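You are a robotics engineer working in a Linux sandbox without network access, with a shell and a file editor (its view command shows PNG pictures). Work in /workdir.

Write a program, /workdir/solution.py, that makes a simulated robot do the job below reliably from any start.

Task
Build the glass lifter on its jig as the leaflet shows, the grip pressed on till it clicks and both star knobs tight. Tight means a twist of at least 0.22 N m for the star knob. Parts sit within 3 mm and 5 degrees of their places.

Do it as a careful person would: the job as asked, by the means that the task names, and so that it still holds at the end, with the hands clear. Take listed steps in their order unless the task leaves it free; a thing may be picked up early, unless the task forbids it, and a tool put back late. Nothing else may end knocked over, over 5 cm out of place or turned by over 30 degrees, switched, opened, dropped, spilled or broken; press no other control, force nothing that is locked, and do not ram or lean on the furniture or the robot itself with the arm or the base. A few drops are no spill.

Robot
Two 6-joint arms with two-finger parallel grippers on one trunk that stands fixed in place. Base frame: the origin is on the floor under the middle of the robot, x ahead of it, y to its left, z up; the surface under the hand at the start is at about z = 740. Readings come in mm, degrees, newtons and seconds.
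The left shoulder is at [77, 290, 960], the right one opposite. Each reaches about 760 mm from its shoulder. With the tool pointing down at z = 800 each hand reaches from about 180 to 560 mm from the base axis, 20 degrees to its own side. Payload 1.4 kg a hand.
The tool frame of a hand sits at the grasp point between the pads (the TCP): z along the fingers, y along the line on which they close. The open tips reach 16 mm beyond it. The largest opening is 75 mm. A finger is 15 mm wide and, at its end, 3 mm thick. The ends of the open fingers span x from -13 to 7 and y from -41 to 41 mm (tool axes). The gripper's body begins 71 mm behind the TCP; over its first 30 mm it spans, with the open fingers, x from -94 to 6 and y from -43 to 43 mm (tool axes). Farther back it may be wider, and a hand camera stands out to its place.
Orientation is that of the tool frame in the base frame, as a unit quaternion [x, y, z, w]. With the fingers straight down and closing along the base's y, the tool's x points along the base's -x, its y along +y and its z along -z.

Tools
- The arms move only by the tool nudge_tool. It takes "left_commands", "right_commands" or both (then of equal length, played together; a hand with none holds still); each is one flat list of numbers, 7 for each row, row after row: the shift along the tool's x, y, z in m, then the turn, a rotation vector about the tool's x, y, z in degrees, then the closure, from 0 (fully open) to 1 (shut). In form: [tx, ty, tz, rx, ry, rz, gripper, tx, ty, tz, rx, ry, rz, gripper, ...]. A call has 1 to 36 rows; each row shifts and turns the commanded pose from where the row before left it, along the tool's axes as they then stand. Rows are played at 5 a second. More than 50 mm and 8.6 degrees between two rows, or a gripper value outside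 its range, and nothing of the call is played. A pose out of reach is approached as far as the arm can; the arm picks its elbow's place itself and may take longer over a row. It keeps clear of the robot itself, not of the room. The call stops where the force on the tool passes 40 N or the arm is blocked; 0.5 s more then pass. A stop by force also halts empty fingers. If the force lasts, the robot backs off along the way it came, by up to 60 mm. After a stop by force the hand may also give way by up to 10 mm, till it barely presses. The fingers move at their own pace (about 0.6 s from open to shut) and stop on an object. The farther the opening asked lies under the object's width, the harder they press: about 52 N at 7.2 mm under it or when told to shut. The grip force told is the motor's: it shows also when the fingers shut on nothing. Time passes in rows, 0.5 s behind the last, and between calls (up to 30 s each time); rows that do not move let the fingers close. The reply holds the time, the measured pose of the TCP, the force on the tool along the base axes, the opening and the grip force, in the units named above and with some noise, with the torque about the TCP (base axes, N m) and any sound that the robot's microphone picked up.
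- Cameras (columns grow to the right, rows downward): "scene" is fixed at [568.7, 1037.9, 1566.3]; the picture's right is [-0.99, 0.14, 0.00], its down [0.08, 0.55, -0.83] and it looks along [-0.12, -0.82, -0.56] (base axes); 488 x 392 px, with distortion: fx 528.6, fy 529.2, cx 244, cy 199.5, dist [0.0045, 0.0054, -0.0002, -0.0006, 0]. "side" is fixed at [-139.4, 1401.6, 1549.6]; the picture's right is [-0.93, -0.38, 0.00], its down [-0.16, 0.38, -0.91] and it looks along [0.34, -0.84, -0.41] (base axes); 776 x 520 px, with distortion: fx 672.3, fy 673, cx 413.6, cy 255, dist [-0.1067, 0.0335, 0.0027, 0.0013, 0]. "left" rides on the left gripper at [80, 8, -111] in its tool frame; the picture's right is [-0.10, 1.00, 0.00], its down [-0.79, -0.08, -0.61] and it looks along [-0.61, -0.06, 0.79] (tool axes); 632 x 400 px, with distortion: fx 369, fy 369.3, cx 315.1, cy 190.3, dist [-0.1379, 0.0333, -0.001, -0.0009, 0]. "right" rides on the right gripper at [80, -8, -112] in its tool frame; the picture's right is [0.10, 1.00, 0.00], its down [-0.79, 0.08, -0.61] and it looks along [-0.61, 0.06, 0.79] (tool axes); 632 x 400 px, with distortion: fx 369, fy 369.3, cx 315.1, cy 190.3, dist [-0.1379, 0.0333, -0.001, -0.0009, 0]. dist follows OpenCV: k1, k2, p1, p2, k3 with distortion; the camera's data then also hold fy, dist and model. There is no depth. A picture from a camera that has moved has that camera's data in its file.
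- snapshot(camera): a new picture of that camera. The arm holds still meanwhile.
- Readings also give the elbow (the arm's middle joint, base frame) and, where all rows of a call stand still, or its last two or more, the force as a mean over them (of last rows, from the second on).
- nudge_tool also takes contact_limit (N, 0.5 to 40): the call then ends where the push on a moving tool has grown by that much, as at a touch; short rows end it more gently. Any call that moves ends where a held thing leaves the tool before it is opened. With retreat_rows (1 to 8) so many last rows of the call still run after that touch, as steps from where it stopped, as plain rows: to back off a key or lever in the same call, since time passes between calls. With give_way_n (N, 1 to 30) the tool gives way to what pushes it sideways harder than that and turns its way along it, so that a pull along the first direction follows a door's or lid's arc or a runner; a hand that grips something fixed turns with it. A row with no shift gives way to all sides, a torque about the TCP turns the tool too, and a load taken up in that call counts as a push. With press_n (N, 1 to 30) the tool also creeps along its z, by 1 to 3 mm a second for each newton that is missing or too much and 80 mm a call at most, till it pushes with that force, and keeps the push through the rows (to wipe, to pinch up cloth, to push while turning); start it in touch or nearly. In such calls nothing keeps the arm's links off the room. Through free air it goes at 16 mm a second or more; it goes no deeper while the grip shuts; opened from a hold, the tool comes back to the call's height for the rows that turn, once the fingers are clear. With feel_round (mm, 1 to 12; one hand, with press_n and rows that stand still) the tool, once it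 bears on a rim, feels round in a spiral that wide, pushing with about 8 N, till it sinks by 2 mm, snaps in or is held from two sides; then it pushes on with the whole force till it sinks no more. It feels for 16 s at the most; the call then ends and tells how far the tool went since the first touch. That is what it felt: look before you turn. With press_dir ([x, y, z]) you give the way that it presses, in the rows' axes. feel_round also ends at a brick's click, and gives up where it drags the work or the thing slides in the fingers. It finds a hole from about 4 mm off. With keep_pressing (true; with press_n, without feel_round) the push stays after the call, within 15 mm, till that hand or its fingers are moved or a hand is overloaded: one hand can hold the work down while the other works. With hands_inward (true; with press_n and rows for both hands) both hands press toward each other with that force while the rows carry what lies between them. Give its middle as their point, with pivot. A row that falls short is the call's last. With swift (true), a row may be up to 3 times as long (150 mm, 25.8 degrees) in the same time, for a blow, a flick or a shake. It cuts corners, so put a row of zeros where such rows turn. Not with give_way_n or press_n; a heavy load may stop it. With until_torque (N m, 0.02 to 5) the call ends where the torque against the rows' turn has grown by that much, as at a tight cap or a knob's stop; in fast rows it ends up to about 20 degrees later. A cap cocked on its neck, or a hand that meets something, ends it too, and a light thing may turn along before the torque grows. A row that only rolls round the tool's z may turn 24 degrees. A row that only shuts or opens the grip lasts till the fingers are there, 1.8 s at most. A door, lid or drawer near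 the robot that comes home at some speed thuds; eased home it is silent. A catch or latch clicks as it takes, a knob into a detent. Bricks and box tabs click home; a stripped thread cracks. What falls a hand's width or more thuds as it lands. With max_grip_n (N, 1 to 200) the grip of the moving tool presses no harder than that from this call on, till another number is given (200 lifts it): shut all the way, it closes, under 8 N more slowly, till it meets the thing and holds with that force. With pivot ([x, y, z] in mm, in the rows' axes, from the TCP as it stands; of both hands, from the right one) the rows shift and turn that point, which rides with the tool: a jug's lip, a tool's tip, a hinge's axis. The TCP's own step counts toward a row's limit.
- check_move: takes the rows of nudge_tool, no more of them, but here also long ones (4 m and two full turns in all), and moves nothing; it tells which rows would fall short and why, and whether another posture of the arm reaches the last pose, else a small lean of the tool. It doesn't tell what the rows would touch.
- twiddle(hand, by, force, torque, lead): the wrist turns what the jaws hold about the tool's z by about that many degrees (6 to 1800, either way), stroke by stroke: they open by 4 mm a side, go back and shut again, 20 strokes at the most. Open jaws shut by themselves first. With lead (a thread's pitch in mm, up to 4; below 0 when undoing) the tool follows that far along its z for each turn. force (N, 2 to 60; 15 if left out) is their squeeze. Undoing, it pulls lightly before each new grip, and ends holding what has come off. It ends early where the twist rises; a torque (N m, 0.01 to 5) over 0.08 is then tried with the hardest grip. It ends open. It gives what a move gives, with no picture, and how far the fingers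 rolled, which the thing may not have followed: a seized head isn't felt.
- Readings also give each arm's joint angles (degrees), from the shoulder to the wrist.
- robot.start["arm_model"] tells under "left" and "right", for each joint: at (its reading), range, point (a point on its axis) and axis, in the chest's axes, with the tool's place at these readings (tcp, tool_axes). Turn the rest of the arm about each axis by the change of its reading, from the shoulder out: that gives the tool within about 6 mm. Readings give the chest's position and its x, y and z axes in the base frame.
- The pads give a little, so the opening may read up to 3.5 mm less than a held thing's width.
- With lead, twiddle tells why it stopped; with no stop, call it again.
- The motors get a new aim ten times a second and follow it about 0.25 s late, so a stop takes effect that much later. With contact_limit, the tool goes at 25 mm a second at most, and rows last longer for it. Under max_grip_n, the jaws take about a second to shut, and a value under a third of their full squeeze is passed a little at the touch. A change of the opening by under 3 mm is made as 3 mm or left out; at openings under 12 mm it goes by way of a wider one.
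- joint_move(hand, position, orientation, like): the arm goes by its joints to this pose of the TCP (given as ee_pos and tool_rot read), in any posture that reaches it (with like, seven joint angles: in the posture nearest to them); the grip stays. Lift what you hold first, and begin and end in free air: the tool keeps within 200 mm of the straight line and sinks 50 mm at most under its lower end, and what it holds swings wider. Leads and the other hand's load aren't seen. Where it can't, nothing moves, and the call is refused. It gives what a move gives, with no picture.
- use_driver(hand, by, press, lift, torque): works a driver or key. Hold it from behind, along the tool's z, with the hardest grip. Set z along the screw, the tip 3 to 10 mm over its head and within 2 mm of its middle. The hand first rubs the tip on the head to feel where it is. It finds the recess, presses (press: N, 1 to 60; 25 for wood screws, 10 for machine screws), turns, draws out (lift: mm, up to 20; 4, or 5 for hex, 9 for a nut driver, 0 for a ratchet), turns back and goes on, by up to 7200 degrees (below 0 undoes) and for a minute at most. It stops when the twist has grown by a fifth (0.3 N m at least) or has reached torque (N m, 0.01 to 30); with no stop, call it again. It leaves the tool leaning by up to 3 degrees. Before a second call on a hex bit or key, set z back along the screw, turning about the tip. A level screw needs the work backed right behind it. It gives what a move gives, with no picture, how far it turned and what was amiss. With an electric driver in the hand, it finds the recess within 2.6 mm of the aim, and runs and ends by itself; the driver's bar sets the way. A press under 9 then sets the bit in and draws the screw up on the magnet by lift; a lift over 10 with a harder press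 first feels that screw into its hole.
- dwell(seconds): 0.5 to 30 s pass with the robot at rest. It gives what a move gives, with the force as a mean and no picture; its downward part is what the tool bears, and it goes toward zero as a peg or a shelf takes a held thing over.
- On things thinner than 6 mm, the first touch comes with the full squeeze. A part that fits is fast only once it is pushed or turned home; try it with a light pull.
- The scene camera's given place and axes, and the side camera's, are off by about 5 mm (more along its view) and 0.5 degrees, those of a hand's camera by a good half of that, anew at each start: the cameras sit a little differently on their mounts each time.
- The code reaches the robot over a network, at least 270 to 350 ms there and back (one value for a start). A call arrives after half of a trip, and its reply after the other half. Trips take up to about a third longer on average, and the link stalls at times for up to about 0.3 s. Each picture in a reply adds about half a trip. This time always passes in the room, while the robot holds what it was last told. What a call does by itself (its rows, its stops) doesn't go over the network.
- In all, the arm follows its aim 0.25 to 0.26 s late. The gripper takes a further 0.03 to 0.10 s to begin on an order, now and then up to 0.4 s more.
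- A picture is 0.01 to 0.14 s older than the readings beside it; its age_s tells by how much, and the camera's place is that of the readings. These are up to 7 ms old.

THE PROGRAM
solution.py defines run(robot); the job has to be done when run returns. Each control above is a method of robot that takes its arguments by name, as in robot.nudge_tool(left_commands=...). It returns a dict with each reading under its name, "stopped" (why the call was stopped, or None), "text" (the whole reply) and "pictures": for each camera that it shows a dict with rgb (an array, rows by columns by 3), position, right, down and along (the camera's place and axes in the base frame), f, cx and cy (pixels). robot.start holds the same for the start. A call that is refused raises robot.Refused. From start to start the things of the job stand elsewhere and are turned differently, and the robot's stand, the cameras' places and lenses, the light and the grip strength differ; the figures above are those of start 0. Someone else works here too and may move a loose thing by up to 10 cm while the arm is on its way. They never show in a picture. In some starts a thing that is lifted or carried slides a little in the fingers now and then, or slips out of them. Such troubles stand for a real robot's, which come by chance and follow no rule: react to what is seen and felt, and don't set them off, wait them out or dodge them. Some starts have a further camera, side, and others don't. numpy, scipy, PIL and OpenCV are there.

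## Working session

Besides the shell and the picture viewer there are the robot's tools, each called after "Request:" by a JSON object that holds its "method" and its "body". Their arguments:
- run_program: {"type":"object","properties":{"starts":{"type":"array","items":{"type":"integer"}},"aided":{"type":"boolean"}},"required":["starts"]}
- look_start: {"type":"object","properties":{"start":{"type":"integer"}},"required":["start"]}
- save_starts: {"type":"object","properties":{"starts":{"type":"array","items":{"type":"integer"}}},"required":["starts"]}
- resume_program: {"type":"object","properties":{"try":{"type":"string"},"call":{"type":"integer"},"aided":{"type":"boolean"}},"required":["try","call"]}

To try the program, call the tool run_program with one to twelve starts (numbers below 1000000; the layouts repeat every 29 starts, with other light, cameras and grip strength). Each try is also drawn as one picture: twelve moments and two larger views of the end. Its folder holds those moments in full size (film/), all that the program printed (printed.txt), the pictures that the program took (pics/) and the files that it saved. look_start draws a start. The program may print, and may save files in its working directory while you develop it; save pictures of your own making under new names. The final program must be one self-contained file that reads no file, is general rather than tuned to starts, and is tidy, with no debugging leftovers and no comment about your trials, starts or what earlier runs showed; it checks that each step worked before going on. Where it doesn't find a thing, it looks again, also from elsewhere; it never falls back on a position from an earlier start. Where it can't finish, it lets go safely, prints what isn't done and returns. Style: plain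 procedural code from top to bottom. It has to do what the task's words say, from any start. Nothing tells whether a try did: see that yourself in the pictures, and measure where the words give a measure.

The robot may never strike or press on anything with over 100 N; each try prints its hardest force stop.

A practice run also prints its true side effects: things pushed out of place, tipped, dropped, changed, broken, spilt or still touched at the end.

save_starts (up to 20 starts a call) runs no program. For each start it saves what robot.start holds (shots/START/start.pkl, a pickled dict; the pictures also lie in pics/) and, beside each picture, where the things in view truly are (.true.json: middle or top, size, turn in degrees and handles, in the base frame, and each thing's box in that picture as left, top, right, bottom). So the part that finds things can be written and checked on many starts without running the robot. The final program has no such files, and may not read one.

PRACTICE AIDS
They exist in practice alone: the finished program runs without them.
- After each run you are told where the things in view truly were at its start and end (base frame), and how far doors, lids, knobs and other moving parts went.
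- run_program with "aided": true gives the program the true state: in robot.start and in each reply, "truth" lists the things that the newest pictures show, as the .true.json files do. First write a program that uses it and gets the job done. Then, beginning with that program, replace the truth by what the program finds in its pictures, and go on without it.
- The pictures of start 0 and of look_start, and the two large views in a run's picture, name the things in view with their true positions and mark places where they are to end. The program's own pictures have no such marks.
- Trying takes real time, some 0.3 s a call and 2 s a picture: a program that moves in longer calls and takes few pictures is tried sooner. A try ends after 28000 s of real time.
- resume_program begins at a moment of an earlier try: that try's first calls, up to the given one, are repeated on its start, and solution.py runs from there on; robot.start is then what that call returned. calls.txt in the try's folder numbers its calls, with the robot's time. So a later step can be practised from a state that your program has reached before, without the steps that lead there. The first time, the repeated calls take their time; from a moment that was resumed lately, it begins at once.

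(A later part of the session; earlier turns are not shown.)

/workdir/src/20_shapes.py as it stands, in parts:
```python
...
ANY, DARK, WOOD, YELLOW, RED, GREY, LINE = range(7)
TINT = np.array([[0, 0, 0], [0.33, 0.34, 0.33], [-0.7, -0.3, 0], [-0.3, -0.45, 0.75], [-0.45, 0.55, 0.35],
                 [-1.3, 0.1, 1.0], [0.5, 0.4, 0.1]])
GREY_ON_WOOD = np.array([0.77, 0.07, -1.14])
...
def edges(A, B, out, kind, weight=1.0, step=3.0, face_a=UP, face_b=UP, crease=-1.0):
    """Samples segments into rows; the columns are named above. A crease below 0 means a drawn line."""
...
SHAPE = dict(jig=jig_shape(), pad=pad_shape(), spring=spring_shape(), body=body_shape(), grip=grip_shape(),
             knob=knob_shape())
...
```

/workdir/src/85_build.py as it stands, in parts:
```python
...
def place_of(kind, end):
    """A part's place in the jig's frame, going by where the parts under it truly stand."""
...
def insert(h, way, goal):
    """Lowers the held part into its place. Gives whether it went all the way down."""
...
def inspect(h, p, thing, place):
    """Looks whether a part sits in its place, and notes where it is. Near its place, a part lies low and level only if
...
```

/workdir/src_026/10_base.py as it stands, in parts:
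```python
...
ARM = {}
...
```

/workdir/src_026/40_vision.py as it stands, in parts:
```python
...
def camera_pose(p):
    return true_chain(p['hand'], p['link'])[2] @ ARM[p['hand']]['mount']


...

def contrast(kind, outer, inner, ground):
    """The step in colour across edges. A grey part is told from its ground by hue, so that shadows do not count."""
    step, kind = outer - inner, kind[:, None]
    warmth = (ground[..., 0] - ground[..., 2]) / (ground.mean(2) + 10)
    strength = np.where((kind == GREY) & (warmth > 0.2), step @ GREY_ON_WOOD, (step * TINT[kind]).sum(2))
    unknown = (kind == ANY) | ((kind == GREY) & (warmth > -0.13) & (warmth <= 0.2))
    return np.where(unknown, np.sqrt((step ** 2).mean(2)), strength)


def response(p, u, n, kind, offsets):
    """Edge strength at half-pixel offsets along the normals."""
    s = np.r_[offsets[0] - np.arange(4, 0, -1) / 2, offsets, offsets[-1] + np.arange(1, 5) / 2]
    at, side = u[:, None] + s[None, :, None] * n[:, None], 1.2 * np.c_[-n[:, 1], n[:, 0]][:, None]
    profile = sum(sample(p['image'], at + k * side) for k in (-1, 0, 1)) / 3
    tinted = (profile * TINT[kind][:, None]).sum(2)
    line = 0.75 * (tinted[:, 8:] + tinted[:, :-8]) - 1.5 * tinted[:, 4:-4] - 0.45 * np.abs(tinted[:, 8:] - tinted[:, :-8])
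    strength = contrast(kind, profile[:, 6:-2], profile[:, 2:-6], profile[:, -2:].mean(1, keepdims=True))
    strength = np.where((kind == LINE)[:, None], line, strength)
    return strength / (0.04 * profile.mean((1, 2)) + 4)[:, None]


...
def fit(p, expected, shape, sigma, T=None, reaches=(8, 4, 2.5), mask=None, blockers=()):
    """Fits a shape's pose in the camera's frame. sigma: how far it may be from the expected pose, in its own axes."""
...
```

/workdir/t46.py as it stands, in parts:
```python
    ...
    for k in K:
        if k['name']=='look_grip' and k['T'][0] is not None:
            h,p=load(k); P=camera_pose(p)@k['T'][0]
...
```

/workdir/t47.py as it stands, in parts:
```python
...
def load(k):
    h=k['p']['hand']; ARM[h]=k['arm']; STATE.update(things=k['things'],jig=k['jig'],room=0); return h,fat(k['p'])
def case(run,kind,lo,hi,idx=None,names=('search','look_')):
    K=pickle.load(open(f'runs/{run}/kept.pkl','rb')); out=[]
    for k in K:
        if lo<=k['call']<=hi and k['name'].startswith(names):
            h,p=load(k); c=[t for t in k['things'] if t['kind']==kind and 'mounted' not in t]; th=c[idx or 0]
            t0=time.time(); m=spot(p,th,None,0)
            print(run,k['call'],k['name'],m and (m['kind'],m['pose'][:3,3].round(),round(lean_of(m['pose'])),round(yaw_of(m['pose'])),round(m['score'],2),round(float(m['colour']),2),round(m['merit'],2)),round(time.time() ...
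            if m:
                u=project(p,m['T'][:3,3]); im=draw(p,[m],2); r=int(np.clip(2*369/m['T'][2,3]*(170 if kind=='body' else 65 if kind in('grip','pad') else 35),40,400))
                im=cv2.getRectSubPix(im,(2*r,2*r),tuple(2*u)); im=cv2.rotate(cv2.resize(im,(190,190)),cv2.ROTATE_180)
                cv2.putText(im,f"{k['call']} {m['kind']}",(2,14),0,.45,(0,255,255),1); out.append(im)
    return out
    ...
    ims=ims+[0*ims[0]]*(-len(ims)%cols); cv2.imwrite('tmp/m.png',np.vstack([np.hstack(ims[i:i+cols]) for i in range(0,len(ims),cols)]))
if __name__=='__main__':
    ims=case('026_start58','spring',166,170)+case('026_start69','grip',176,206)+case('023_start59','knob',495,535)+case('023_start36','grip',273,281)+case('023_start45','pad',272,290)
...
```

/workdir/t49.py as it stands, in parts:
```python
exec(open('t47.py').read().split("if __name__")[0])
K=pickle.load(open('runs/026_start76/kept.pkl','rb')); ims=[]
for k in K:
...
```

View /workdir/tmp/m.png

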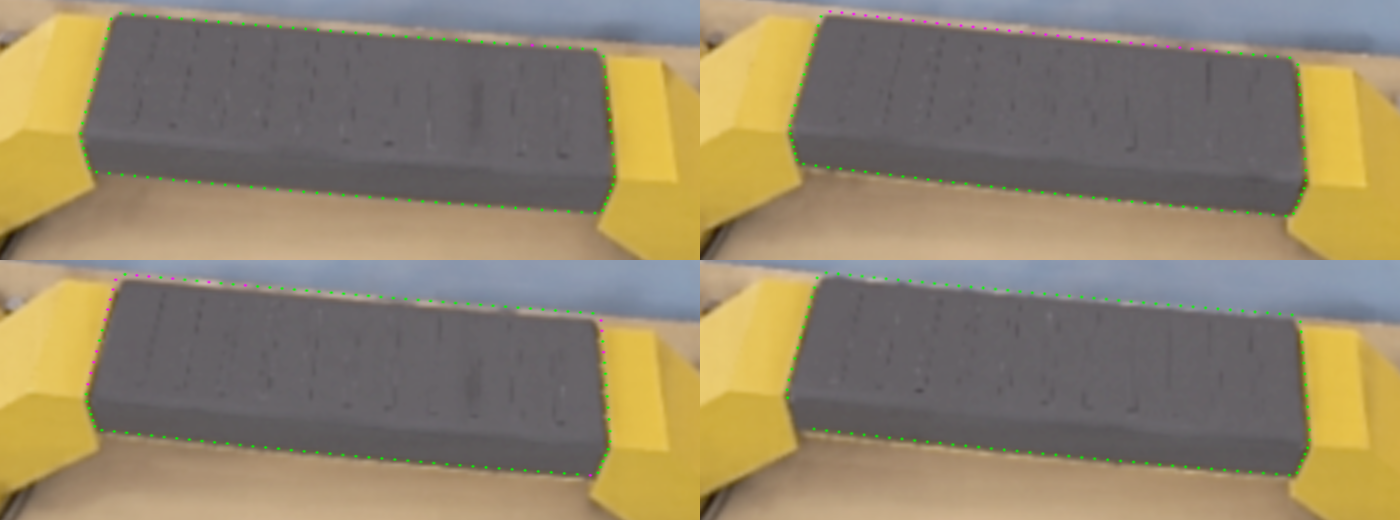

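```bash
cd /workdir; cat > e5.py <<'EOF'
import sys; sys.path.insert(0,'/workdir'); from ed import *
cut('40_vision.py','def contrast(','def response(','''def warmth(colour):
    return (colour[..., 0] - colour[..., 2]) / (colour.mean(-1) + 10)


def contrast(kind, outer, inner, ground):
    """The step in colour across edges. A grey part is told from its ground by hue, so that shadows do not count."""
    step, kind = outer - inner, kind[:, None]
    grey, on_wood = kind == GREY, (warmth(ground) > 0.2) | (warmth(outer) > 0.28)
    strength = np.where(grey & on_wood, step @ GREY_ON_WOOD, (step * TINT[kind]).sum(2))
    unknown = (kind == ANY) | (grey & ~on_wood & (warmth(ground) > -0.13))
    return np.where(unknown, np.sqrt((step ** 2).mean(2)), strength) * ~(grey & ~on_wood & (warmth(inner) > 0.28))


''')
EOF
python e5.py; cat > t50.py <<'EOF'
exec(open('t47.py').read().split("if __name__")[0])
import collections
ns=dict(globals()); src=open('src_026/40_vision.py').read(); exec(src[src.index('def contrast('):src.index('def response(')],ns); oldc=ns['contrast']; newc=contrast
R=collections.defaultdict(list)
for d in sorted(glob.glob('runs/026_start*')):
    for k in pickle.load(open(d+'/kept.pkl','rb')):
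        if k['name'] in('look_pad','look_spring','look_grip','held','placed') and k['T'][0] is not None:
            h,p=load(k); P=camera_pose(p)@k['T'][0]
            kind=k['name'][5:] if k['name'].startswith('look') else (k['arm']['held'] or min(k['things'],key=lambda t:np.linalg.norm(t['pose'][:3,3]-P[:3,3])+100*('mounted' in t)))['kind']
            if kind in('body','knob'): continue
            r=[]
            for contrast in (oldc,newc):
                m=fit(p,k['T'][0],SHAPE[kind],[3,3,2,2,2,3],None,(5,3,2.5)); r.append(m)
            R[k['name'],kind].append([r[0]['score'],r[1]['score'],np.linalg.norm(r[0]['T'][:3,3]-r[1]['T'][:3,3])])
for n,v in R.items():
    v=np.array(v); print(n,len(v),v[:,:2].mean(0),'gain',np.percentile(v[:,1]-v[:,0],[0,5,95,100]),'moved',np.percentile(v[:,2],[50,90,100]))
contrast=newc
for k in pickle.load(open('runs/026_start76/kept.pkl','rb')):
    if k['name']=='placed' and 260<k['call']<700:
        h,p=load(k); th=[t for t in k['things'] if t['kind']=='grip'][0]; ARM[h]['held']=None
        print(inspect(h,p,th,place_of('grip',0)),end=' ')
EOF
python t50.py; grep "grip placed" tmp/log.txt | cut -c11- | head -12
```

```text
('look_grip', 'grip') 68 [0.92 0.92] gain [0. 0. 0. 0.] moved [0. 0. 0.]
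('look_pad', 'pad') 55 [0.95 0.95] gain [0. 0. 0. 0.] moved [0. 0. 0.]
('held', 'pad') 102 [0.92 0.92] gain [-0.03 -0.02  0.03  0.07] moved [0.02 0.12 0.43]
('placed', 'pad') 24 [0.86 0.86] gain [-0.01  0.    0.01  0.01] moved [0.   0.03 0.04]
('look_spring', 'spring') 52 [0.85 0.85] gain [0.   0.   0.   0.01] moved [0.   0.   0.07]
('held', 'spring') 101 [0.87 0.86] gain [-0.13 -0.04  0.02  0.05] moved [0.   0.26 2.62]
('placed', 'spring') 23 [0.72 0.72] gain [-0.06 -0.03  0.02  0.03] moved [0.03 0.38 1.63]
('held', 'grip') 143 [0.91 0.91] gain [-0.05 -0.02  0.02  0.06] moved [0.01 0.08 1.57]
('placed', 'grip') 25 [0.81 0.8 ] gain [-0.04 -0.04  0.02  0.03] moved [0.11 1.95 3.36]
False True False True True True False True False False False True  grip placed [-0.   0.2 -1.   3.7 -0.5  0.3] 1.0 112
 grip placed [-0.3  0.1 -1.2  3.2 -0.   0.1] 1.0 112
 grip placed [-0.4 -0.1 -1.   3.5 -0.5  0.3] 0.99 111
 grip placed [-0.3 -0.2 -1.   2.9 -0.1 -0. ] 1.0 112
 grip placed [-0.  -0.1 -1.   3.4  0.  -0.1] 1.0 112
 grip placed [-0.1 -0.9 -0.2 -0.6 -3.1  0.3] 0.79 88
 grip placed [-0.2  0.1 -1.5  3.7  0.   0.2] 0.98 110
 grip placed [-0.1  0.2 -1.2  3.5 -0.5  0.4] 0.99 111
 grip placed [-0.6 -0.7  1.1 -5.3  3.4 -2.8] 0.71 76
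 grip placed [-0.2 -0.9  1.  -5.4  1.9 -1.7] 0.74 83
 grip placed [-0.4 -1.3  0.7 -5.1  0.3 -0.3] 0.95 104
 grip placed [-0.2 -1.4 -0.5 -2.6 -0.1 -0.2] 1.0 106
```

```bash
cd /workdir && ls && wc -l src/*.py && cat build.py m_c.py dev.py ed.py
```

```text
build.py
crop.py
crops.py
data.py
dev.py
e1.py
e2.py
e3.py
e4.py
e5.py
ed.py
kin.py
kin0.py
lg.sh
lib.py
lib0.py
lib2.py
m_a.py
m_b.py
m_c.py
m_d.py
m_survey.py
m_t.py
models.py
mont.py
mv.py
parts.py
pics
plot.py
replay.py
runs
shape.py
shots
solution.py
src
src_022
src_023
src_026
start0
t1.py
t10.py
t11.py
t12.py
t13.py
t14.py
t15.py
t16.py
t17.py
t18.py
t19.py
t2.py
t20.py
t21.py
t22.py
t23.py
t24.py
t25.py
t26.py
t27.py
t28.py
t3.py
t30.py
t31.py
t32.py
t33.py
t34.py
t35.py
t4.py
t40.py
t41.py
t42.py
t43.py
t44.py
t45.py
t46.py
t47.py
t48.py
t49.py
t5.py
t50.py
t6.py
t7.py
t8.py
t9.py
tmp
truth.py
vis.py
   222 src/10_base.py
   212 src/20_shapes.py
   170 src/30_motion.py
   239 src/40_vision.py
   190 src/50_find.py
   124 src/55_fallen.py
   272 src/60_plan.py
   115 src/70_look.py
   198 src/80_handle.py
   443 src/85_build.py
    60 src/90_run.py
  2245 total
import sys,glob,re
main=sys.argv[1] if len(sys.argv)>1 else None
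src=''.join(open(f).read() for f in sorted(glob.glob('/workdir/src/*.py')))
if main=='final':
    src=''.join(l for l in src.splitlines(True) if not l.rstrip().endswith('#D')).rstrip()+'\n'
else:
    src+='\n'+open('/workdir/dev.py').read()
    if main: src+='\n'+open(main).read()
open('/workdir/solution.py','w').write(src); compile(src,'solution.py','exec')
_run=run
def run(robot):
    robot=Logged(robot)
    try: _run(robot); say('time',STATE['reply']['time'])
    except Exception: say(traceback.format_exc()[-700:])
    robot.save()
import pickle,time,traceback,copy
np.set_printoptions(precision=2,suppress=True,linewidth=200)
LOGF=[]
def log(*a):
    s='%3d %6.1f '%(len(getattr(STATE.get('robot'),'calls',[])),STATE['reply']['time'] if 'reply' in STATE else 0)+' '.join(str(round(float(x),2)) if isinstance(x,(float,np.floating)) else str(x) for x in a)
    if not LOGF: LOGF.append(open('log.txt','w'))
    LOGF[0].write(s+'\n'); LOGF[0].flush()
def say(*a):
    log('##',*a); print(*[round(float(x),2) if isinstance(x,(float,np.floating)) else x for x in a])
class Logged:
    def __init__(s,robot): s._r=robot; s.start=robot.start; s.Refused=robot.Refused; s.calls=[]; s.t0=time.time()
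    def __getattr__(s,n):
        f=getattr(s._r,n)
        def call(**k):
            r=f(**k); s.calls.append((n,k,{a:b for a,b in dict(r).items() if a!='pictures'},{h:ARM[h].get('aim') for h in ARM}))
            extra=[l for l in r['text'].split('\n') if not l.startswith(('left','right','time','chest','picture','taken'))]
            if extra and n!='snapshot': log('   reply',n,extra)
            return r
        return call
    def save(s): pickle.dump(s.calls,open('calls.pkl','wb')); pickle.dump(KEPT,open('kept.pkl','wb'))
def draw(p,fits,scale=1.5):
    im=cv2.resize(np.clip(p['image'],0,255).astype(np.uint8)[...,::-1],None,fx=scale,fy=scale,interpolation=cv2.INTER_CUBIC)
    for m in fits:
        if m and m.get('count'):
            for a,g in zip(project(p,apply(m['T'],m['edges'][:,:3])),m['good']): cv2.circle(im,tuple(np.round(((a+.5)*scale-.5)*16).astype(int).tolist()),12,(0,255,0) if g else (255,0,255),-1,cv2.LINE_AA,4)
    return im
def show(name,p,*fits):
    cv2.imwrite('v%03d_%s.jpg'%(len(getattr(STATE.get('robot'),'calls',[])),name),cv2.rotate(draw(p,fits),cv2.ROTATE_180),[1,92])
def slim(p): return dict(p,image=np.clip(p['image']*.8,0,255).round().astype(np.uint8))
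def fat(p): return dict(p,image=p['image'].astype(np.float32)/.8)
def checkpoint(name):
    S={k:v for k,v in STATE.items() if k not in('robot','reply')}
    A={h:dict(ARM[h],lens={k:(v if k!='image' else None) for k,v in ARM[h]['lens'].items() if k!='colours'}) for h in ARM}
    pickle.dump((S,A),open('cp_%s.pkl'%name,'wb')); log('checkpoint',name)
def restore(robot,path):
    S,A=pickle.load(open(path,'rb')); STATE.clear(); STATE.update(S,robot=robot); ARM.update(A); STATE['reply']=dict(time=0)
def torques(h):
    r=STATE['reply']; P,A,T=chain(h,ARM[h]['q'])
    return np.cross(A,T[:3,3]-P)@np.array(r[h+'_force'])/1000+A@np.array(r[h+'_ft_torque'])
KEPT=[]
_show=show
def show(name,p,*fits):
    _show(name,p,*fits)
    KEPT.append(dict(name=name,call=len(getattr(STATE.get('robot'),'calls',[])),p=slim({k:v for k,v in p.items() if k!='colours'}),T=[m and m['T'] for m in fits],arm=copy.deepcopy({k:v for k,v in ARM[p['hand']].items() if k!='lens'}),things=copy.deepcopy(STATE.get('things')),jig=STATE.get('jig')))
def sub(f,*pairs):
    p='/workdir/src/'+f if '/' not in f and f[0].isdigit() else '/workdir/'+f; s=open(p).read()
    for a,b in zip(pairs[::2],pairs[1::2]):
        assert s.count(a)==1,(s.count(a),a)
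        s=s.replace(a,b)
    open(p,'w').write(s)
def cut(f,a,b,new):
    p='/workdir/src/'+f; s=open(p).read(); i=s.index(a); j=s.index(b,i) if b else len(s)
    open(p,'w').write(s[:i]+new+s[j:])
```

```bash
cd /workdir && cat src/10_base.py src/20_shapes.py src/30_motion.py
```

```text
"""Builds the glass lifter on its jig: pads, springs, body, grip, star knobs.

Units are mm and degrees; poses are 4x4 matrices. The world frame is the base frame, levelled on the jig.
"""
import itertools

import cv2
import numpy as np
from scipy.spatial import ConvexHull
from scipy.spatial.transform import Rotation

HANDS = ('left', 'right')
SIDE = {'left': 1.0, 'right': -1.0}
OTHER = {'left': 'right', 'right': 'left'}
TABLE = 740.0
JIG_TOP = 752.0
OPEN = 75.0

STATE = {}
ARM = {}


class Failed(Exception):
    """A step could not be completed."""


class Slipped(Exception):
    """The held part has left the fingers, or has shifted too far in them."""


# ------------------------------------------------------------------ poses

FLIP = np.diag([-1.0, 1.0, -1.0])
UP = np.array([0.0, 0.0, 1.0])


def rx(a):
    c, s = np.cos(np.radians(a)), np.sin(np.radians(a))
    return np.array([[1, 0, 0], [0, c, -s], [0, s, c]])


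def ry(a):
    c, s = np.cos(np.radians(a)), np.sin(np.radians(a))
    return np.array([[c, 0, s], [0, 1, 0], [-s, 0, c]])


def rz(a):
    c, s = np.cos(np.radians(a)), np.sin(np.radians(a))
    return np.array([[c, -s, 0], [s, c, 0], [0, 0, 1]])


def rotm(v):
    return cv2.Rodrigues(np.radians(np.asarray(v, float)))[0]


def rotvec(R):
    return np.degrees(Rotation.from_matrix(R).as_rotvec())


def frame(R, p=0.0):
    T = np.eye(4)
    T[:3, :3], T[:3, 3] = R, p
    return T


def shift(p):
    return frame(np.eye(3), p)


def inv(T):
    return frame(T[:3, :3].T, -T[:3, :3].T @ T[:3, 3])


def apply(T, X):
    return np.asarray(X, float) @ T[:3, :3].T + T[:3, 3]


def twist(d):
    return frame(rotm(d[3:]), d[:3])


def untwist(T):
    return np.r_[T[:3, 3], rotvec(T[:3, :3])]


def adjoint(T):
    """Maps a small shift and turn given in the frame T to the frame that T is given in."""
    R = T[:3, :3]
    return np.block([[R, np.radians(np.cross(T[:3, 3], R.T).T)], [np.zeros((3, 3)), R]])


def unit(v):
    return v / (np.linalg.norm(v, axis=-1, keepdims=True) + 1e-12)


def yaw_of(T):
    return np.degrees(np.arctan2(T[1, 0], T[0, 0]))


def lean_of(T):
    return np.degrees(np.arccos(np.clip(T[2, 2], -1, 1)))


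def wrap(a, period=360.0):
    return (a + period / 2) % period - period / 2


def apart(A, B):
    """Level distance between two poses."""
    return np.hypot(*(A[:2, 3] - B[:2, 3]))


def pointing(p, yaw=0.0, pitch=0.0):
    """A tool pose: fingers down, the camera looking along yaw, the tips pitched that way."""
    return frame(rz(yaw) @ ry(-pitch) @ FLIP, p)


def between(A, B, s):
    return frame(A[:3, :3] @ rotm(s * rotvec(A[:3, :3].T @ B[:3, :3])), A[:3, 3] + s * (B[:3, 3] - A[:3, 3]))


# ------------------------------------------------------------------ arm model

LOW = np.array([-140.0, -80.0, -58.0, -172.0, -80.0, -112.0])
HIGH = np.array([140.0, 110.0, 80.0, -8.0, 80.0, 112.0])
LEEWAY = np.array([1.0, 1.0, 2.2, 1.0, 1.0, 1.0])
TCP_OFFSET = np.array([-44.0, 0.0, -166.3])
LINK_MASS = np.array([1.4, 1.0, 0.45, 0.35, 0.8])
SAG = np.array([0.0, 0.06, 0.25, 0.55, 0.5, 0.0])
PLAY = np.array([0.17, 0.09, 0.04, 0.08, 0.12, 0.07])


def shoulder(h):
    return np.array([60.0, 300.0 * SIDE[h], 960.0])


def chain(h, a):
    """Joint places, joint axes and tool pose of the ideal arm."""
    R1 = rz(a[0])
    R2 = R1 @ ry(a[1])
    R3 = R2 @ ry(a[2])
    R4 = R3 @ ry(a[3])
    R5 = R4 @ rx(a[4])
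    R6 = R5 @ rz(a[5])
    places = np.cumsum([shoulder(h), 20 * R1[:, 0], 264 * R2[:, 2], R3 @ [245, 0, 60], -74 * R4[:, 2], np.zeros(3)], 0)
    axes = np.array([UP, R1[:, 1], R1[:, 1], R1[:, 1], R4[:, 0], R5[:, 2]])
    return places, axes, frame(R6 @ FLIP, places[5] + R6 @ TCP_OFFSET)


def forward(h, a):
    return chain(h, a)[2]


def backward(h, T):
    """Joint angles of the ideal arm for a tool pose, or None."""
    R = T[:3, :3] @ FLIP
    wrist = T[:3, 3] - R @ TCP_OFFSET - shoulder(h)
    a1 = np.degrees(np.arctan2(wrist[1], wrist[0]))
    M = rz(-a1) @ R
    pitch, a5, a6 = np.degrees([np.arctan2(M[0, 2], M[2, 2]), np.arcsin(-M[1, 2]), np.arctan2(M[1, 0], M[1, 1])])
    u = rz(-a1) @ wrist + ry(pitch) @ [0, 0, 74] - [20, 0, 0]
    fore = np.hypot(245, 60)
    cosine = (u @ u - 264 ** 2 - fore ** 2) / (2 * 264 * fore)
    if abs(cosine) > 1:
        return None
    bend = np.arccos(cosine)
    a2 = np.degrees(np.arctan2(u[0], u[2]) - np.arctan2(fore * np.sin(bend), 264 + fore * cosine))
    a3 = np.degrees(bend - np.arctan2(245, 60))
    return np.array([a1, a2, a3, pitch - a2 - a3, a5, a6])


def levers(places, axes, point):
    """Shift of a point (mm) and turn (degrees) for one degree about each axis."""
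    return np.vstack([np.radians(np.cross(axes, point - places).T), axes.T])


def gravity(h, q):
    """Torque of the arm's own weight on each joint, N m."""
    P, A, T = chain(h, q)
    middles = np.array([(P[1] + P[2]) / 2, (P[2] + P[3]) / 2, (P[3] + P[4]) / 2, P[4], apply(T, [-35, 0, -100])])
    arms = np.cross(middles[None] - P[:, None], -9.81e-3 * UP) * LINK_MASS[None, :, None]
    return ((arms * A[:, None]).sum(2) * np.triu(np.ones((6, 5)), -1)).sum(1)


def read_joints(reply, h):
    """Joint angles, sharpened with the finer readings of the tool and the elbow."""
    r = np.array(reply[h + '_joint angles'])[[0, 1, 3, 4, 5, 6]] - [0, 0, 90, 90, 90, 0]
    q = r * [-SIDE[h], 1, 1, 1, SIDE[h], SIDE[h]]
    P, A, T = chain(h, q)
    R = Rotation.from_quat(reply[h + '_tool_rot']).as_matrix()
    rows = np.vstack([np.eye(6), levers(P, A, T[:3, 3]), levers(P, A, P[2])[:3] * [1, 1, 0, 0, 0, 0]])
    gaps = np.r_[np.zeros(6), reply[h + '_ee_pos'] - T[:3, 3], rotvec(R @ T[:3, :3].T), reply[h + '_elbow'] - P[2]]
    noise = np.repeat([0.03, 0.03, 0.1, 0.06, 0.15], 3)
    return q + np.linalg.lstsq(rows / noise[:, None], gaps / noise, rcond=None)[0]


def footing(h):
    """How the arm's base truly stands, as a correction in the world frame."""
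    return shift(shoulder(h)) @ twist(ARM[h]['errors'][6:]) @ shift(-shoulder(h))


def true_chain(h, link):
    P, A, T = chain(h, link + ARM[h]['errors'][:6] + SAG * gravity(h, link))
    B = footing(h)
    return apply(B, P), A @ B[:3, :3].T, B @ T


def tool_pose(h):
    return true_chain(h, ARM[h]['link'])[2]


def joints_for(h, T, slack=0.0):
    """Joint readings that bring the true tool to a pose, or None if that is out of range."""
    a = backward(h, inv(footing(h)) @ T)
    if a is None:
        return None
    q = a - ARM[h]['errors'][:6]
    if (q < LOW - slack * LEEWAY).any() or (q > HIGH + slack).any():
        return None
    return q - SAG * gravity(h, q)


# ------------------------------------------------------------------ shapes of the parts

ANY, DARK, WOOD, YELLOW, RED, GREY, LINE = range(7)
TINT = np.array([[0, 0, 0], [0.33, 0.34, 0.33], [-0.7, -0.3, 0], [-0.3, -0.45, 0.75], [-0.45, 0.55, 0.35],
                 [-1.3, 0.1, 1.0], [0.5, 0.4, 0.1]])
GREY_ON_WOOD = np.array([0.77, 0.07, -1.14])
POINT, ALONG, OUT, FACE_A, FACE_B = (slice(k, k + 3) for k in range(0, 15, 3))
KIND, WEIGHT, CREASE = 15, 16, 17


def edges(A, B, out, kind, weight=1.0, step=3.0, face_a=UP, face_b=UP, crease=-1.0):
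    """Samples segments into rows; the columns are named above. A crease below 0 means a drawn line."""
    A, B = np.atleast_2d(A).astype(float), np.atleast_2d(B).astype(float)
    n = np.maximum(1, np.round(np.linalg.norm(B - A, axis=1) / step)).astype(int)
    i = np.repeat(np.arange(len(A)), n)
    s = (np.arange(len(i)) - np.repeat(np.cumsum(n) - n, n) + 0.5) / n[i]
    vectors = [unit(np.broadcast_to(v, A.shape)[i]) for v in (B - A, out, face_a, face_b)]
    numbers = [np.broadcast_to(v, len(A))[i] for v in (kind, weight, crease)]
    return np.column_stack([A[i] + s[:, None] * (B - A)[i], *vectors, *numbers])


def circle(r, z, x=0.0, n=48):
    a = (np.arange(n) + 0.5) * 2 * np.pi / n
    return np.c_[x + r * np.cos(a), r * np.sin(a), z + 0 * a]


def oblong(x0, x1, w, z):
    return np.array([[x1, w, z], [x0, w, z], [x0, -w, z], [x1, -w, z]], float)


def loft(rings, kind, weight=1.0, step=3.0, crease=0.4, core=None):
    """A solid drawn through a stack of outlines: its edges, its corners and its bounding planes."""
    R = np.array(rings, float)
    N = np.roll(R, -1, 1)
    cap = unit(np.cross(R[0] - R[0].mean(0), N[0] - R[0].mean(0)).sum(0))
    turn = np.sign(cap @ (R[-1] - R[0]).mean(0))
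    faces = turn * unit(np.cross(N[1:] - R[:-1], R[1:] - N[:-1]))
    caps = np.tile(turn * cap, (1, R.shape[1], 1))
    bands = np.concatenate([-caps, faces, caps])
    pairs = (R, R[:-1]), (N, R[1:]), (bands[:-1], faces), (bands[1:], np.roll(faces, 1, 1))
    A, B, face_a, face_b = (np.vstack([a.reshape(-1, 3), b.reshape(-1, 3)]) for a, b in pairs)
    sharp = crease * ((face_a * face_b).sum(1) < 0.8)
    hull = ConvexHull(np.vstack(rings if core is None else core))
    return dict(edges=edges(A, B, face_a + face_b, kind, weight, step, face_a, face_b, sharp),
                corners=[R.reshape(-1, 3)], planes=[np.unique(hull.equations.round(5), axis=0)])


def drawn(ring, kind, weight=1.0, step=3.0, keep=slice(None)):
    """A level outline on a surface."""
    ends = np.roll(ring, -1, 0)
    return dict(edges=edges(ring[keep], ends[keep], np.cross(ends - ring, UP)[keep], kind, weight, step),
                corners=[], planes=[])


def join(*shapes):
    return dict(edges=np.vstack([s['edges'] for s in shapes]),
                corners=[c for s in shapes for c in s['corners']], planes=[p for s in shapes for p in s['planes']])


def moved(T, shape):
    E = shape['edges'].copy()
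    for columns in (POINT, ALONG, OUT, FACE_A, FACE_B):
        E[:, columns] = E[:, columns] @ T[:3, :3].T
    E[:, POINT] += T[:3, 3]
    return dict(edges=E, corners=[apply(T, c) for c in shape['corners']], planes=[p @ inv(T) for p in shape['planes']])


def both_ends(shape):
    return join(shape, moved(frame(rz(180)), shape))


SEAT = 120.0
PAD_THICK, SHANK_TOP, STUD_TOP = 6.0, 25.5, 46.5
SPRING_TOP = 13.6
BOSS_TOP, BAR_TOP, SHOULDER_TOP = 26.0, 46.8, 52.0
GRIP_TOP = 13.7
KNOB_TOP = 18.0


def jig_shape():
    board = loft([oblong(-194.6, 194.6, 59.7, z) for z in (-11.5, 0)], WOOD, step=5, crease=1)
    board['edges'][board['edges'][:, 2] < -1, WEIGHT] = 0.2
    angle = np.abs(np.arange(72) * 5 - 175)
    ring = drawn(circle(45.5, 0, SEAT, 72), LINE, step=4, keep=(angle < 158) & (np.abs(angle - 55) > 9))
    return join(board, both_ends(join(ring, drawn(oblong(167, 179, 4, 0), DARK, step=2, keep=[3]))))


def pad_shape():
    disc = loft([circle(45, z, n=72) for z in (0, PAD_THICK)], GREY, crease=0)
    tab = loft([oblong(43, 57.7, 5.7, z) for z in (0, 3.3)], GREY, step=2, crease=0)
    shank = loft([oblong(-w, w, w, z) for w, z in ((6, PAD_THICK), (6, SHANK_TOP), (3, 30.5))], ANY, 0.6)
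    stud = loft([circle(4, z, n=16) for z in (29.5, STUD_TOP - 0.7)], ANY, 0.5, crease=0)
    return join(disc, tab, shank, stud, drawn(circle(30, PAD_THICK), ANY))


def spring_shape():
    rings = [circle(r, z, n=40) for r, z in ((11.45, 0), (12.45, 1.2), (12.45, SPRING_TOP - 1.2), (11.45, SPRING_TOP))]
    return join(loft(rings, GREY, step=1.5, crease=0), drawn(circle(10.4, SPRING_TOP - 0.3, n=40), ANY, 0.8))


def body_shape():
    cup = loft([circle(r, z, SEAT, 72) for r, z in ((46, 0), (46, 4), (30, 15.9), (15.5, 22))], YELLOW, step=4)
    cup['edges'][cup['edges'][:, 2] < 0.1, KIND:CREASE] = ANY, 0.3
    boss = loft([circle(16.1, z, SEAT, 32) for z in (20, BOSS_TOP)], YELLOW)
    hole = drawn(oblong(SEAT - 6.33, SEAT + 6.33, 6.33, BOSS_TOP), DARK, 1.5, 2)
    side = (49.9, SHOULDER_TOP), (61.1, SHOULDER_TOP), (94.6, 16.4), (75.6, 4.2), (49.9, 32.2)
    ramp = loft([[(x, y, z) for x, z in side] for y in (-13.5, 13.5)], YELLOW)
    half = [(9.95, 32.5), (10.85, 33.4), (10.85, BAR_TOP - 0.9), (9.95, BAR_TOP)]
    section = half + [(-y, z) for y, z in half[::-1]]
    bar = loft([[(x, y, z) for y, z in section] for x in (-51, 51)], YELLOW, step=4, crease=0)
    return join(both_ends(join(cup, boss, hole, ramp)), bar)


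def grip_shape():
    def drawn_out(section):
        return loft([[(x, y, z) for y, z in section] for x in (-49.3, 49.3)], GREY, step=2.5, crease=0)

    half = [(0, 8.4), (11.2, 8.4), (11.2, 0), (14.5, 0), (14.5, GRIP_TOP - 1.2), (13.3, GRIP_TOP)]
    back = drawn_out([(14.5, 8.4), *half[4:], *((-y, z) for y, z in half[:3:-1]), (-14.5, 8.4)])
    wall = drawn_out([(11.2, 10), *half[2:4], (14.5, 10)])
    return dict(join(back, both_ends(wall)), edges=drawn_out(half[1:] + [(-y, z) for y, z in half[:0:-1]])['edges'])


def knob_shape(upright=True):
    r = 19.7 + 1.15 * np.cos(7 * (np.arange(56) + 0.5) * 2 * np.pi / 56)
    rings = [circle(r, 7.3, n=56), circle(r, KNOB_TOP - 1.3, n=56), circle(r - 1.3, KNOB_TOP, n=56)]
    star = loft(rings, RED, crease=0.6, core=[circle(18.5, 7.3), circle(18.5, KNOB_TOP)])
    E = star['edges']
    E[(E[:, 2] < 8) & upright, KIND:CREASE] = ANY, 0.5
    star['edges'] = E[np.abs(E[:, ALONG][:, 2]) < 0.1]
    hub = loft([circle(10, z, n=24) for z in (0, 7.3)], ANY, 0.3 if upright else 1.0, crease=0)
    holes = [drawn(circle(4.0, z, n=20), DARK) for z in ((KNOB_TOP,) if upright else (0, KNOB_TOP))]
    return join(star, hub, *holes)


SHAPE = dict(jig=jig_shape(), pad=pad_shape(), spring=spring_shape(), body=body_shape(), grip=grip_shape(),
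             knob=knob_shape())
PINS = both_ends(join(*(drawn(circle(2.1, 6, n=10) + [SEAT, 0, 0] + 50 * rz(a)[:, 0], GREY) for a in (12.4, 125, -125, -12.4))))
# a part that has fallen over counts as a kind of its own; these are the poses of the upright parts in them
LYING = {'spring tipped': frame(rx(90), [0, 6.8, 12.45]),
         'grip tipped': frame(rx(90), [0, 6.85, 14.5]), 'grip flipped': frame(rx(180), [0, 0, GRIP_TOP]),
         'knob tipped': frame(rx(90) @ rz(-90 / 7), [0, 9, 19.2]), 'knob flipped': frame(rx(180), [0, 0, KNOB_TOP])}
SHAPE.update({kind: moved(T, knob_shape(False) if 'knob' in kind else SHAPE[kind.split()[0]]) for kind, T in LYING.items()})
SYMMETRY = {'jig': 180.0, 'pad': 360.0, 'spring': 0.0, 'body': 180.0, 'grip': 180.0, 'knob': 360 / 7,
            'spring tipped': 180.0, 'grip tipped': 360.0, 'grip flipped': 180.0, 'knob tipped': 360.0, 'knob flipped': 360 / 7}
TOP = {kind: max(corners[:, 2].max() for corners in shape['corners']) for kind, shape in SHAPE.items()}


def family(kind):
    return kind.split()[0]


def load_points(kind):
    return np.vstack([corners[::max(1, len(corners) // 40)] for corners in SHAPE[kind]['corners']])


def finger_edges(h, width):
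    """The outline of the fingers in their own camera, in the tool frame."""
    w, s, found = width / 2, SIDE[h], []
    for f in (1, -1):
        found.append(edges([7.36, f * (w + 1.41), 14], [7.73, f * (w + 6.02), -12.4], [0, f, 0], DARK))
        found.append(edges([7.78, f * (w + 7.24), -16.4], [8.1, f * (w + 20.01), -47.3], [0, f, 0], DARK))
        if w > 30:
            found.append(edges([-13.65, f * w, 8], [-39.46, f * w, -32], [0, -f, 0], DARK))
            found.append(edges([5, f * w, 15.8], [-3, f * w, 15.8], [0, -f, 0], DARK, step=1.5))
    if w > 30:
        found.append(edges([6.14, s * (w - 12), -63.03], [6.14, s * (w - 28), -63.03], UP, DARK, step=2))
        found.append(edges([6.14, s * (w - 35.4), -65], [6.14, s * (w - 35.4), -70], [0, -s, 0], DARK, step=1))
        found.append(edges([-2, -s * 2, -69.23], [-2, -s * 18, -69.23], UP, DARK, step=2))
    return dict(edges=np.vstack(found), corners=[], planes=[], always=True)


def hand_pieces(h, width):
    """Convex pieces of the gripper, in the tool frame."""
    w = width / 2
    levels = (16, -9, 1.5), (-14, -28, 6.5), (-51, -53, 23), (-68, -80, 24)
    pieces = [[(x, f * (w + y), z) for z, back, thick in pair for x in (8, back) for y in (0, thick)]
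              for f in (1, -1) for pair in zip(levels, levels[1:])]
    pieces.append([(x, SIDE[h] * (w + y), z) for x in (7, -15) for y in (-36, 22) for z in (-62, -72)])
    pieces.append([(x, y, z) for x in (7, -94) for y in (-43, 43) for z in (-69, -100)])
    return [np.array(piece, float) for piece in pieces]


def crossings(shape, X, eye):
    """For each point, as seen from the eye: is a solid in front of it, and is one behind it?"""
    front, back = np.zeros(len(X), bool), np.zeros(len(X), bool)
    for planes in shape['planes']:
        rate = (X - eye) @ planes[:, :3].T
        t = -(planes[:, :3] @ eye + planes[:, 3] + 0.35) / np.where(rate == 0, 1e-12, rate)
        enter = np.where(rate < 0, t, 0).max(1)
        hit = enter < np.where(rate >= 0, t, 9).min(1)
        front |= hit & (enter < 1)
        back |= hit & (enter >= 1)
    return front, back


def outline(shape, eye):
    """The edges of a shape that show from the eye."""
    E = shape['edges']
    if shape.get('always'):
        return E
    view = unit(eye - E[:, POINT])
    a, b, end_on = ((view * E[:, columns]).sum(1) for columns in (FACE_A, FACE_B, ALONG))
    shown = ((a * b < 0) | ((np.minimum(a, b) > 0.15) & (E[:, CREASE] != 0))) & (np.abs(end_on) < 0.95)
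    E, rim = E[shown], (a * b < 0)[shown]
    front, back = crossings(shape, E[:, POINT], eye)
    inner = (E[:, CREASE] >= 0) & (back | ~rim)
    E[inner, KIND] = ANY
    E[inner, WEIGHT] *= np.where(rim, 0.4, E[:, CREASE])[inner]
    return E[~front]


# ------------------------------------------------------------------ moving the soft arm

STIFFNESS = np.radians([80.0, 80.0, 80.0, 10.0, 10.0, 10.0])
FRICTION = np.array([0.5, 1.7, 1.1, 1.2, 1.05, 1.0])
BREAKAWAY = np.array([0.8, 1.8, 1.05, 1.2, 1.3, 1.0])
BIAS = np.array([0.0, -0.3, -0.3, 0.1, 0.0, 0.0])
JOINTS = np.arange(6)
JOINT_SETS = np.array(list(itertools.product((False, True), repeat=6)))


def note(reply):
    """Takes in the readings of a reply. The links follow the motors with a little play."""
    for h in HANDS:
        arm = ARM[h]
        arm['q'] = read_joints(reply, h)
        arm['link'] = np.clip(arm.get('link', arm['q']), arm['q'] - PLAY, arm['q'] + PLAY)
        arm['width'] = reply[h + '_width']
    STATE['reply'] = reply
    STATE['heard'] += str(reply.get('heard') or '')
    return reply


def give(h, q, force, torque=(0, 0, 0)):
    """How far the aim must lead the joints for the tool to exert a force and a torque (N, N m)."""
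    P, A, T = chain(h, q)
    return (np.cross(A, T[:3, 3] - P) @ force / 1000 + A @ np.asarray(torque, float)) / STIFFNESS


def neutral(h, q):
    """The aim at which friction holds each joint in the middle of its band, under the load and the push wanted."""
    return q + ARM[h]['drag'].mean(0) + give(h, q, (ARM[h]['weight'] - ARM[h]['press']) * UP)


def play(h, aims, widths=None, **options):
    """Sends a list of joint aims as rows."""
    arm = ARM[h]
    widths = [arm['asked']] * len(aims) if widths is None else widths
    aims, widths = list(aims), list(widths)
    for k in range(len(aims))[::-1]:
        last = aims[k - 1] if k else arm['aim']
        step = untwist(inv(forward(h, last)) @ forward(h, aims[k]))
        n = int(max(np.linalg.norm(step[:3]) / 42, np.linalg.norm(step[3:]) / 7.6)) + 1
        aims[k:k + 1], widths[k:k + 1] = np.linspace(last, aims[k], n + 1)[1:], [widths[k]] * n
    poses = [forward(h, a) for a in (arm['aim'], *aims)]
    rows = [[*(untwist(inv(A) @ B) / [1000, 1000, 1000, 1, 1, 1]), 1 - w / OPEN]
            for A, B, w in zip(poses, poses[1:], widths)]
    for first in range(0, len(rows), 36):
        chunk = rows[first:first + 36]
        reply = note(STATE['robot'].nudge_tool(**{h + '_commands': np.ravel(chunk).tolist()}, **options))
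        arm['aim'], arm['asked'] = aims[first + len(chunk) - 1], widths[first + len(chunk) - 1]
        if reply['stopped']:
            log(h, 'stopped:', reply['stopped'])  #D
            anchor(h)
        if arm['held'] and abs(arm['width'] - arm['hold width']) > 3:
            raise Slipped(h)
        if reply['stopped']:
            break
    return reply


def anchor(h):
    """Sets the aim to a known value where the arm stands, after a call that moved it by itself."""
    arm = ARM[h]
    aim = neutral(h, arm['q'])
    T = forward(h, aim)
    like = np.insert(aim * [-SIDE[h], 1, 1, 1, SIDE[h], SIDE[h]] + [0, 0, 90, 90, 90, 0], 2, 0)
    note(STATE['robot'].joint_move(hand=h, position=T[:3, 3].tolist(), like=like.tolist(),
                                   orientation=Rotation.from_matrix(T[:3, :3]).as_quat().tolist()))
    arm['aim'] = aim


def paced(h, path, pace):
    """Spreads rows along a joint path, about pace mm each, easing in and out."""
    path = np.array(path)
    moves = np.array([untwist(inv(forward(h, a)) @ forward(h, b)) for a, b in zip(path, path[1:])])
    steps = np.max([np.linalg.norm(moves[:, :3], axis=1), 4.5 * np.linalg.norm(moves[:, 3:], axis=1),
                    4.5 * np.abs(np.diff(path, axis=0)).max(1)], 0)
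    length = np.r_[0, np.cumsum(steps + 1e-6)]
    n = int(np.ceil(length[-1] / pace)) + 2
    speed = np.minimum(np.minimum(np.arange(n) + 0.7, np.arange(n)[::-1] + 0.4), 2.5)
    at = np.cumsum(speed) / speed.sum() * length[-1]
    return np.column_stack([np.interp(at, length, path[:, j]) for j in JOINTS])


def follow(h, path, pace=25.0, width=None):
    """Runs along a joint path, leading each joint by its friction, and learns that friction."""
    arm = ARM[h]
    stops = paced(h, [arm['q'], *path], pace)
    way = np.diff(np.vstack([arm['q'], stops]), axis=0)
    way = np.clip(way / np.linalg.norm(way, axis=1)[:, None].clip(1e-6) * 25, -1, 1)
    band = (arm['drag'][1] - arm['drag'][0]) / 2
    aims = [neutral(h, q) + band * w for q, w in zip(stops, way)]
    aims += [aims[-1]] * 2 + [neutral(h, stops[-1])]
    moved_far = np.abs(stops[-1] - stops[max(0, len(stops) - 7)]) > 1.0
    reply = play(h, aims, None if width is None else [width] * len(aims))
    miss = arm['q'] - stops[-1]
    if not arm['press'] and not reply['stopped'] and np.abs(miss).max() < 1.5:
        arm['drag'][(way[-1] > 0).astype(int), JOINTS] -= 0.5 * miss * (moved_far & (np.abs(way[-1]) == 1))
    log(h, 'follow miss', miss, way[-1].round(1), len(aims))  #D
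    return reply


def go_straight(h, goal, pace=8.0, width=None):
    """Moves the tool straight toward a pose, as far as the arm reaches."""
    start, path = tool_pose(h), [ARM[h]['q']]
    for s in np.linspace(0, 1, 2 + int(np.abs(untwist(inv(start) @ goal)).max() / 6)):
        q = joints_for(h, between(start, goal, s), 5)
        path += [] if q is None else [q]
    lead = PLAY * np.clip((path[-1] - path[-2:][0]) / 0.05, -1, 1)
    return follow(h, [q + lead for q in path[2:] or path[-1:]], pace, width)


def pulse(h, step):
    """Moves joints by small steps: a short push past their friction, then back to rest."""
    arm = ARM[h]
    before, way = arm['q'], np.sign(step)
    side = (way > 0).astype(int)
    push = np.abs(step) + arm['breakaway'][side, JOINTS]
    out = neutral(h, before) + way * push
    play(h, [out, out, neutral(h, before + step)])
    gone = (arm['q'] - before) * way
    change = np.where(gone > 0.03, 0.6 * (np.abs(step) - gone), np.minimum(np.abs(step), 0.15) + 0.08)
    arm['breakaway'][side, JOINTS] += np.clip(change, -0.4, 0.4) * np.abs(way)
    arm['breakaway'] = np.clip(arm['breakaway'], 0.3 * BREAKAWAY, BREAKAWAY + 1.0)
    log(h, 'pulse', step, '->', arm['q'] - before)  #D


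def error_of(h, goal, point):
    """What a point of the tool, and the tool's turn, still lack to a pose (world axes)."""
    T = tool_pose(h)
    return np.r_[apply(goal, point) - apply(T, point), rotvec(goal[:3, :3] @ T[:3, :3].T)]


def settle(h, goal, point, within, tries=10):
    """Pulses the tool onto a pose. within: the allowed level, height, lean and turn errors at the tool's point."""
    arm = ARM[h]
    allowed = np.array(within, float)[[0, 0, 1, 2, 2, 3]]
    for _ in range(tries):
        error = error_of(h, goal, point) / allowed
        if error @ error < 1:
            break
        places, axes, T = true_chain(h, arm['link'])
        J = levers(places, axes, apply(T, point)) / allowed[:, None]
        options = []
        for used in JOINT_SETS[1:]:
            K = J * used
            scatter = (K * K).sum(0)
            step = np.linalg.solve(K.T @ K + np.diag(0.05 * scatter + 1e-3), K.T @ error)
            options.append((((K @ step - error) ** 2).sum() + scatter @ (0.1 ** 2 + 0.05 * step ** 2), step))
        expected, step = min(options, key=lambda option: option[0])
        if expected > error @ error - 0.4:
            break
        step = np.where(np.abs(step) > 0.01, arm['link'] + step + PLAY * np.sign(step) - arm['q'], 0)
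        pulse(h, np.clip(step, -2.5, 2.5))


def bear(h, force, rows=3):
    """Presses down with a force in N from where the tool stands, and keeps that push in the moves that follow."""
    arm = ARM[h]
    arm['press'] = force
    aim = neutral(h, arm['q'])
    return play(h, [arm['aim'] + s * (aim - arm['aim']) for s in np.minimum(np.arange(1, rows + 3) / rows, 1)])


def set_fingers(h, width, rows, **options):
    """Opens or shuts the fingers while the arm rests."""
    play(h, [ARM[h]['aim']] * rows, [width] * rows, **options)
    return ARM[h]['width']
```

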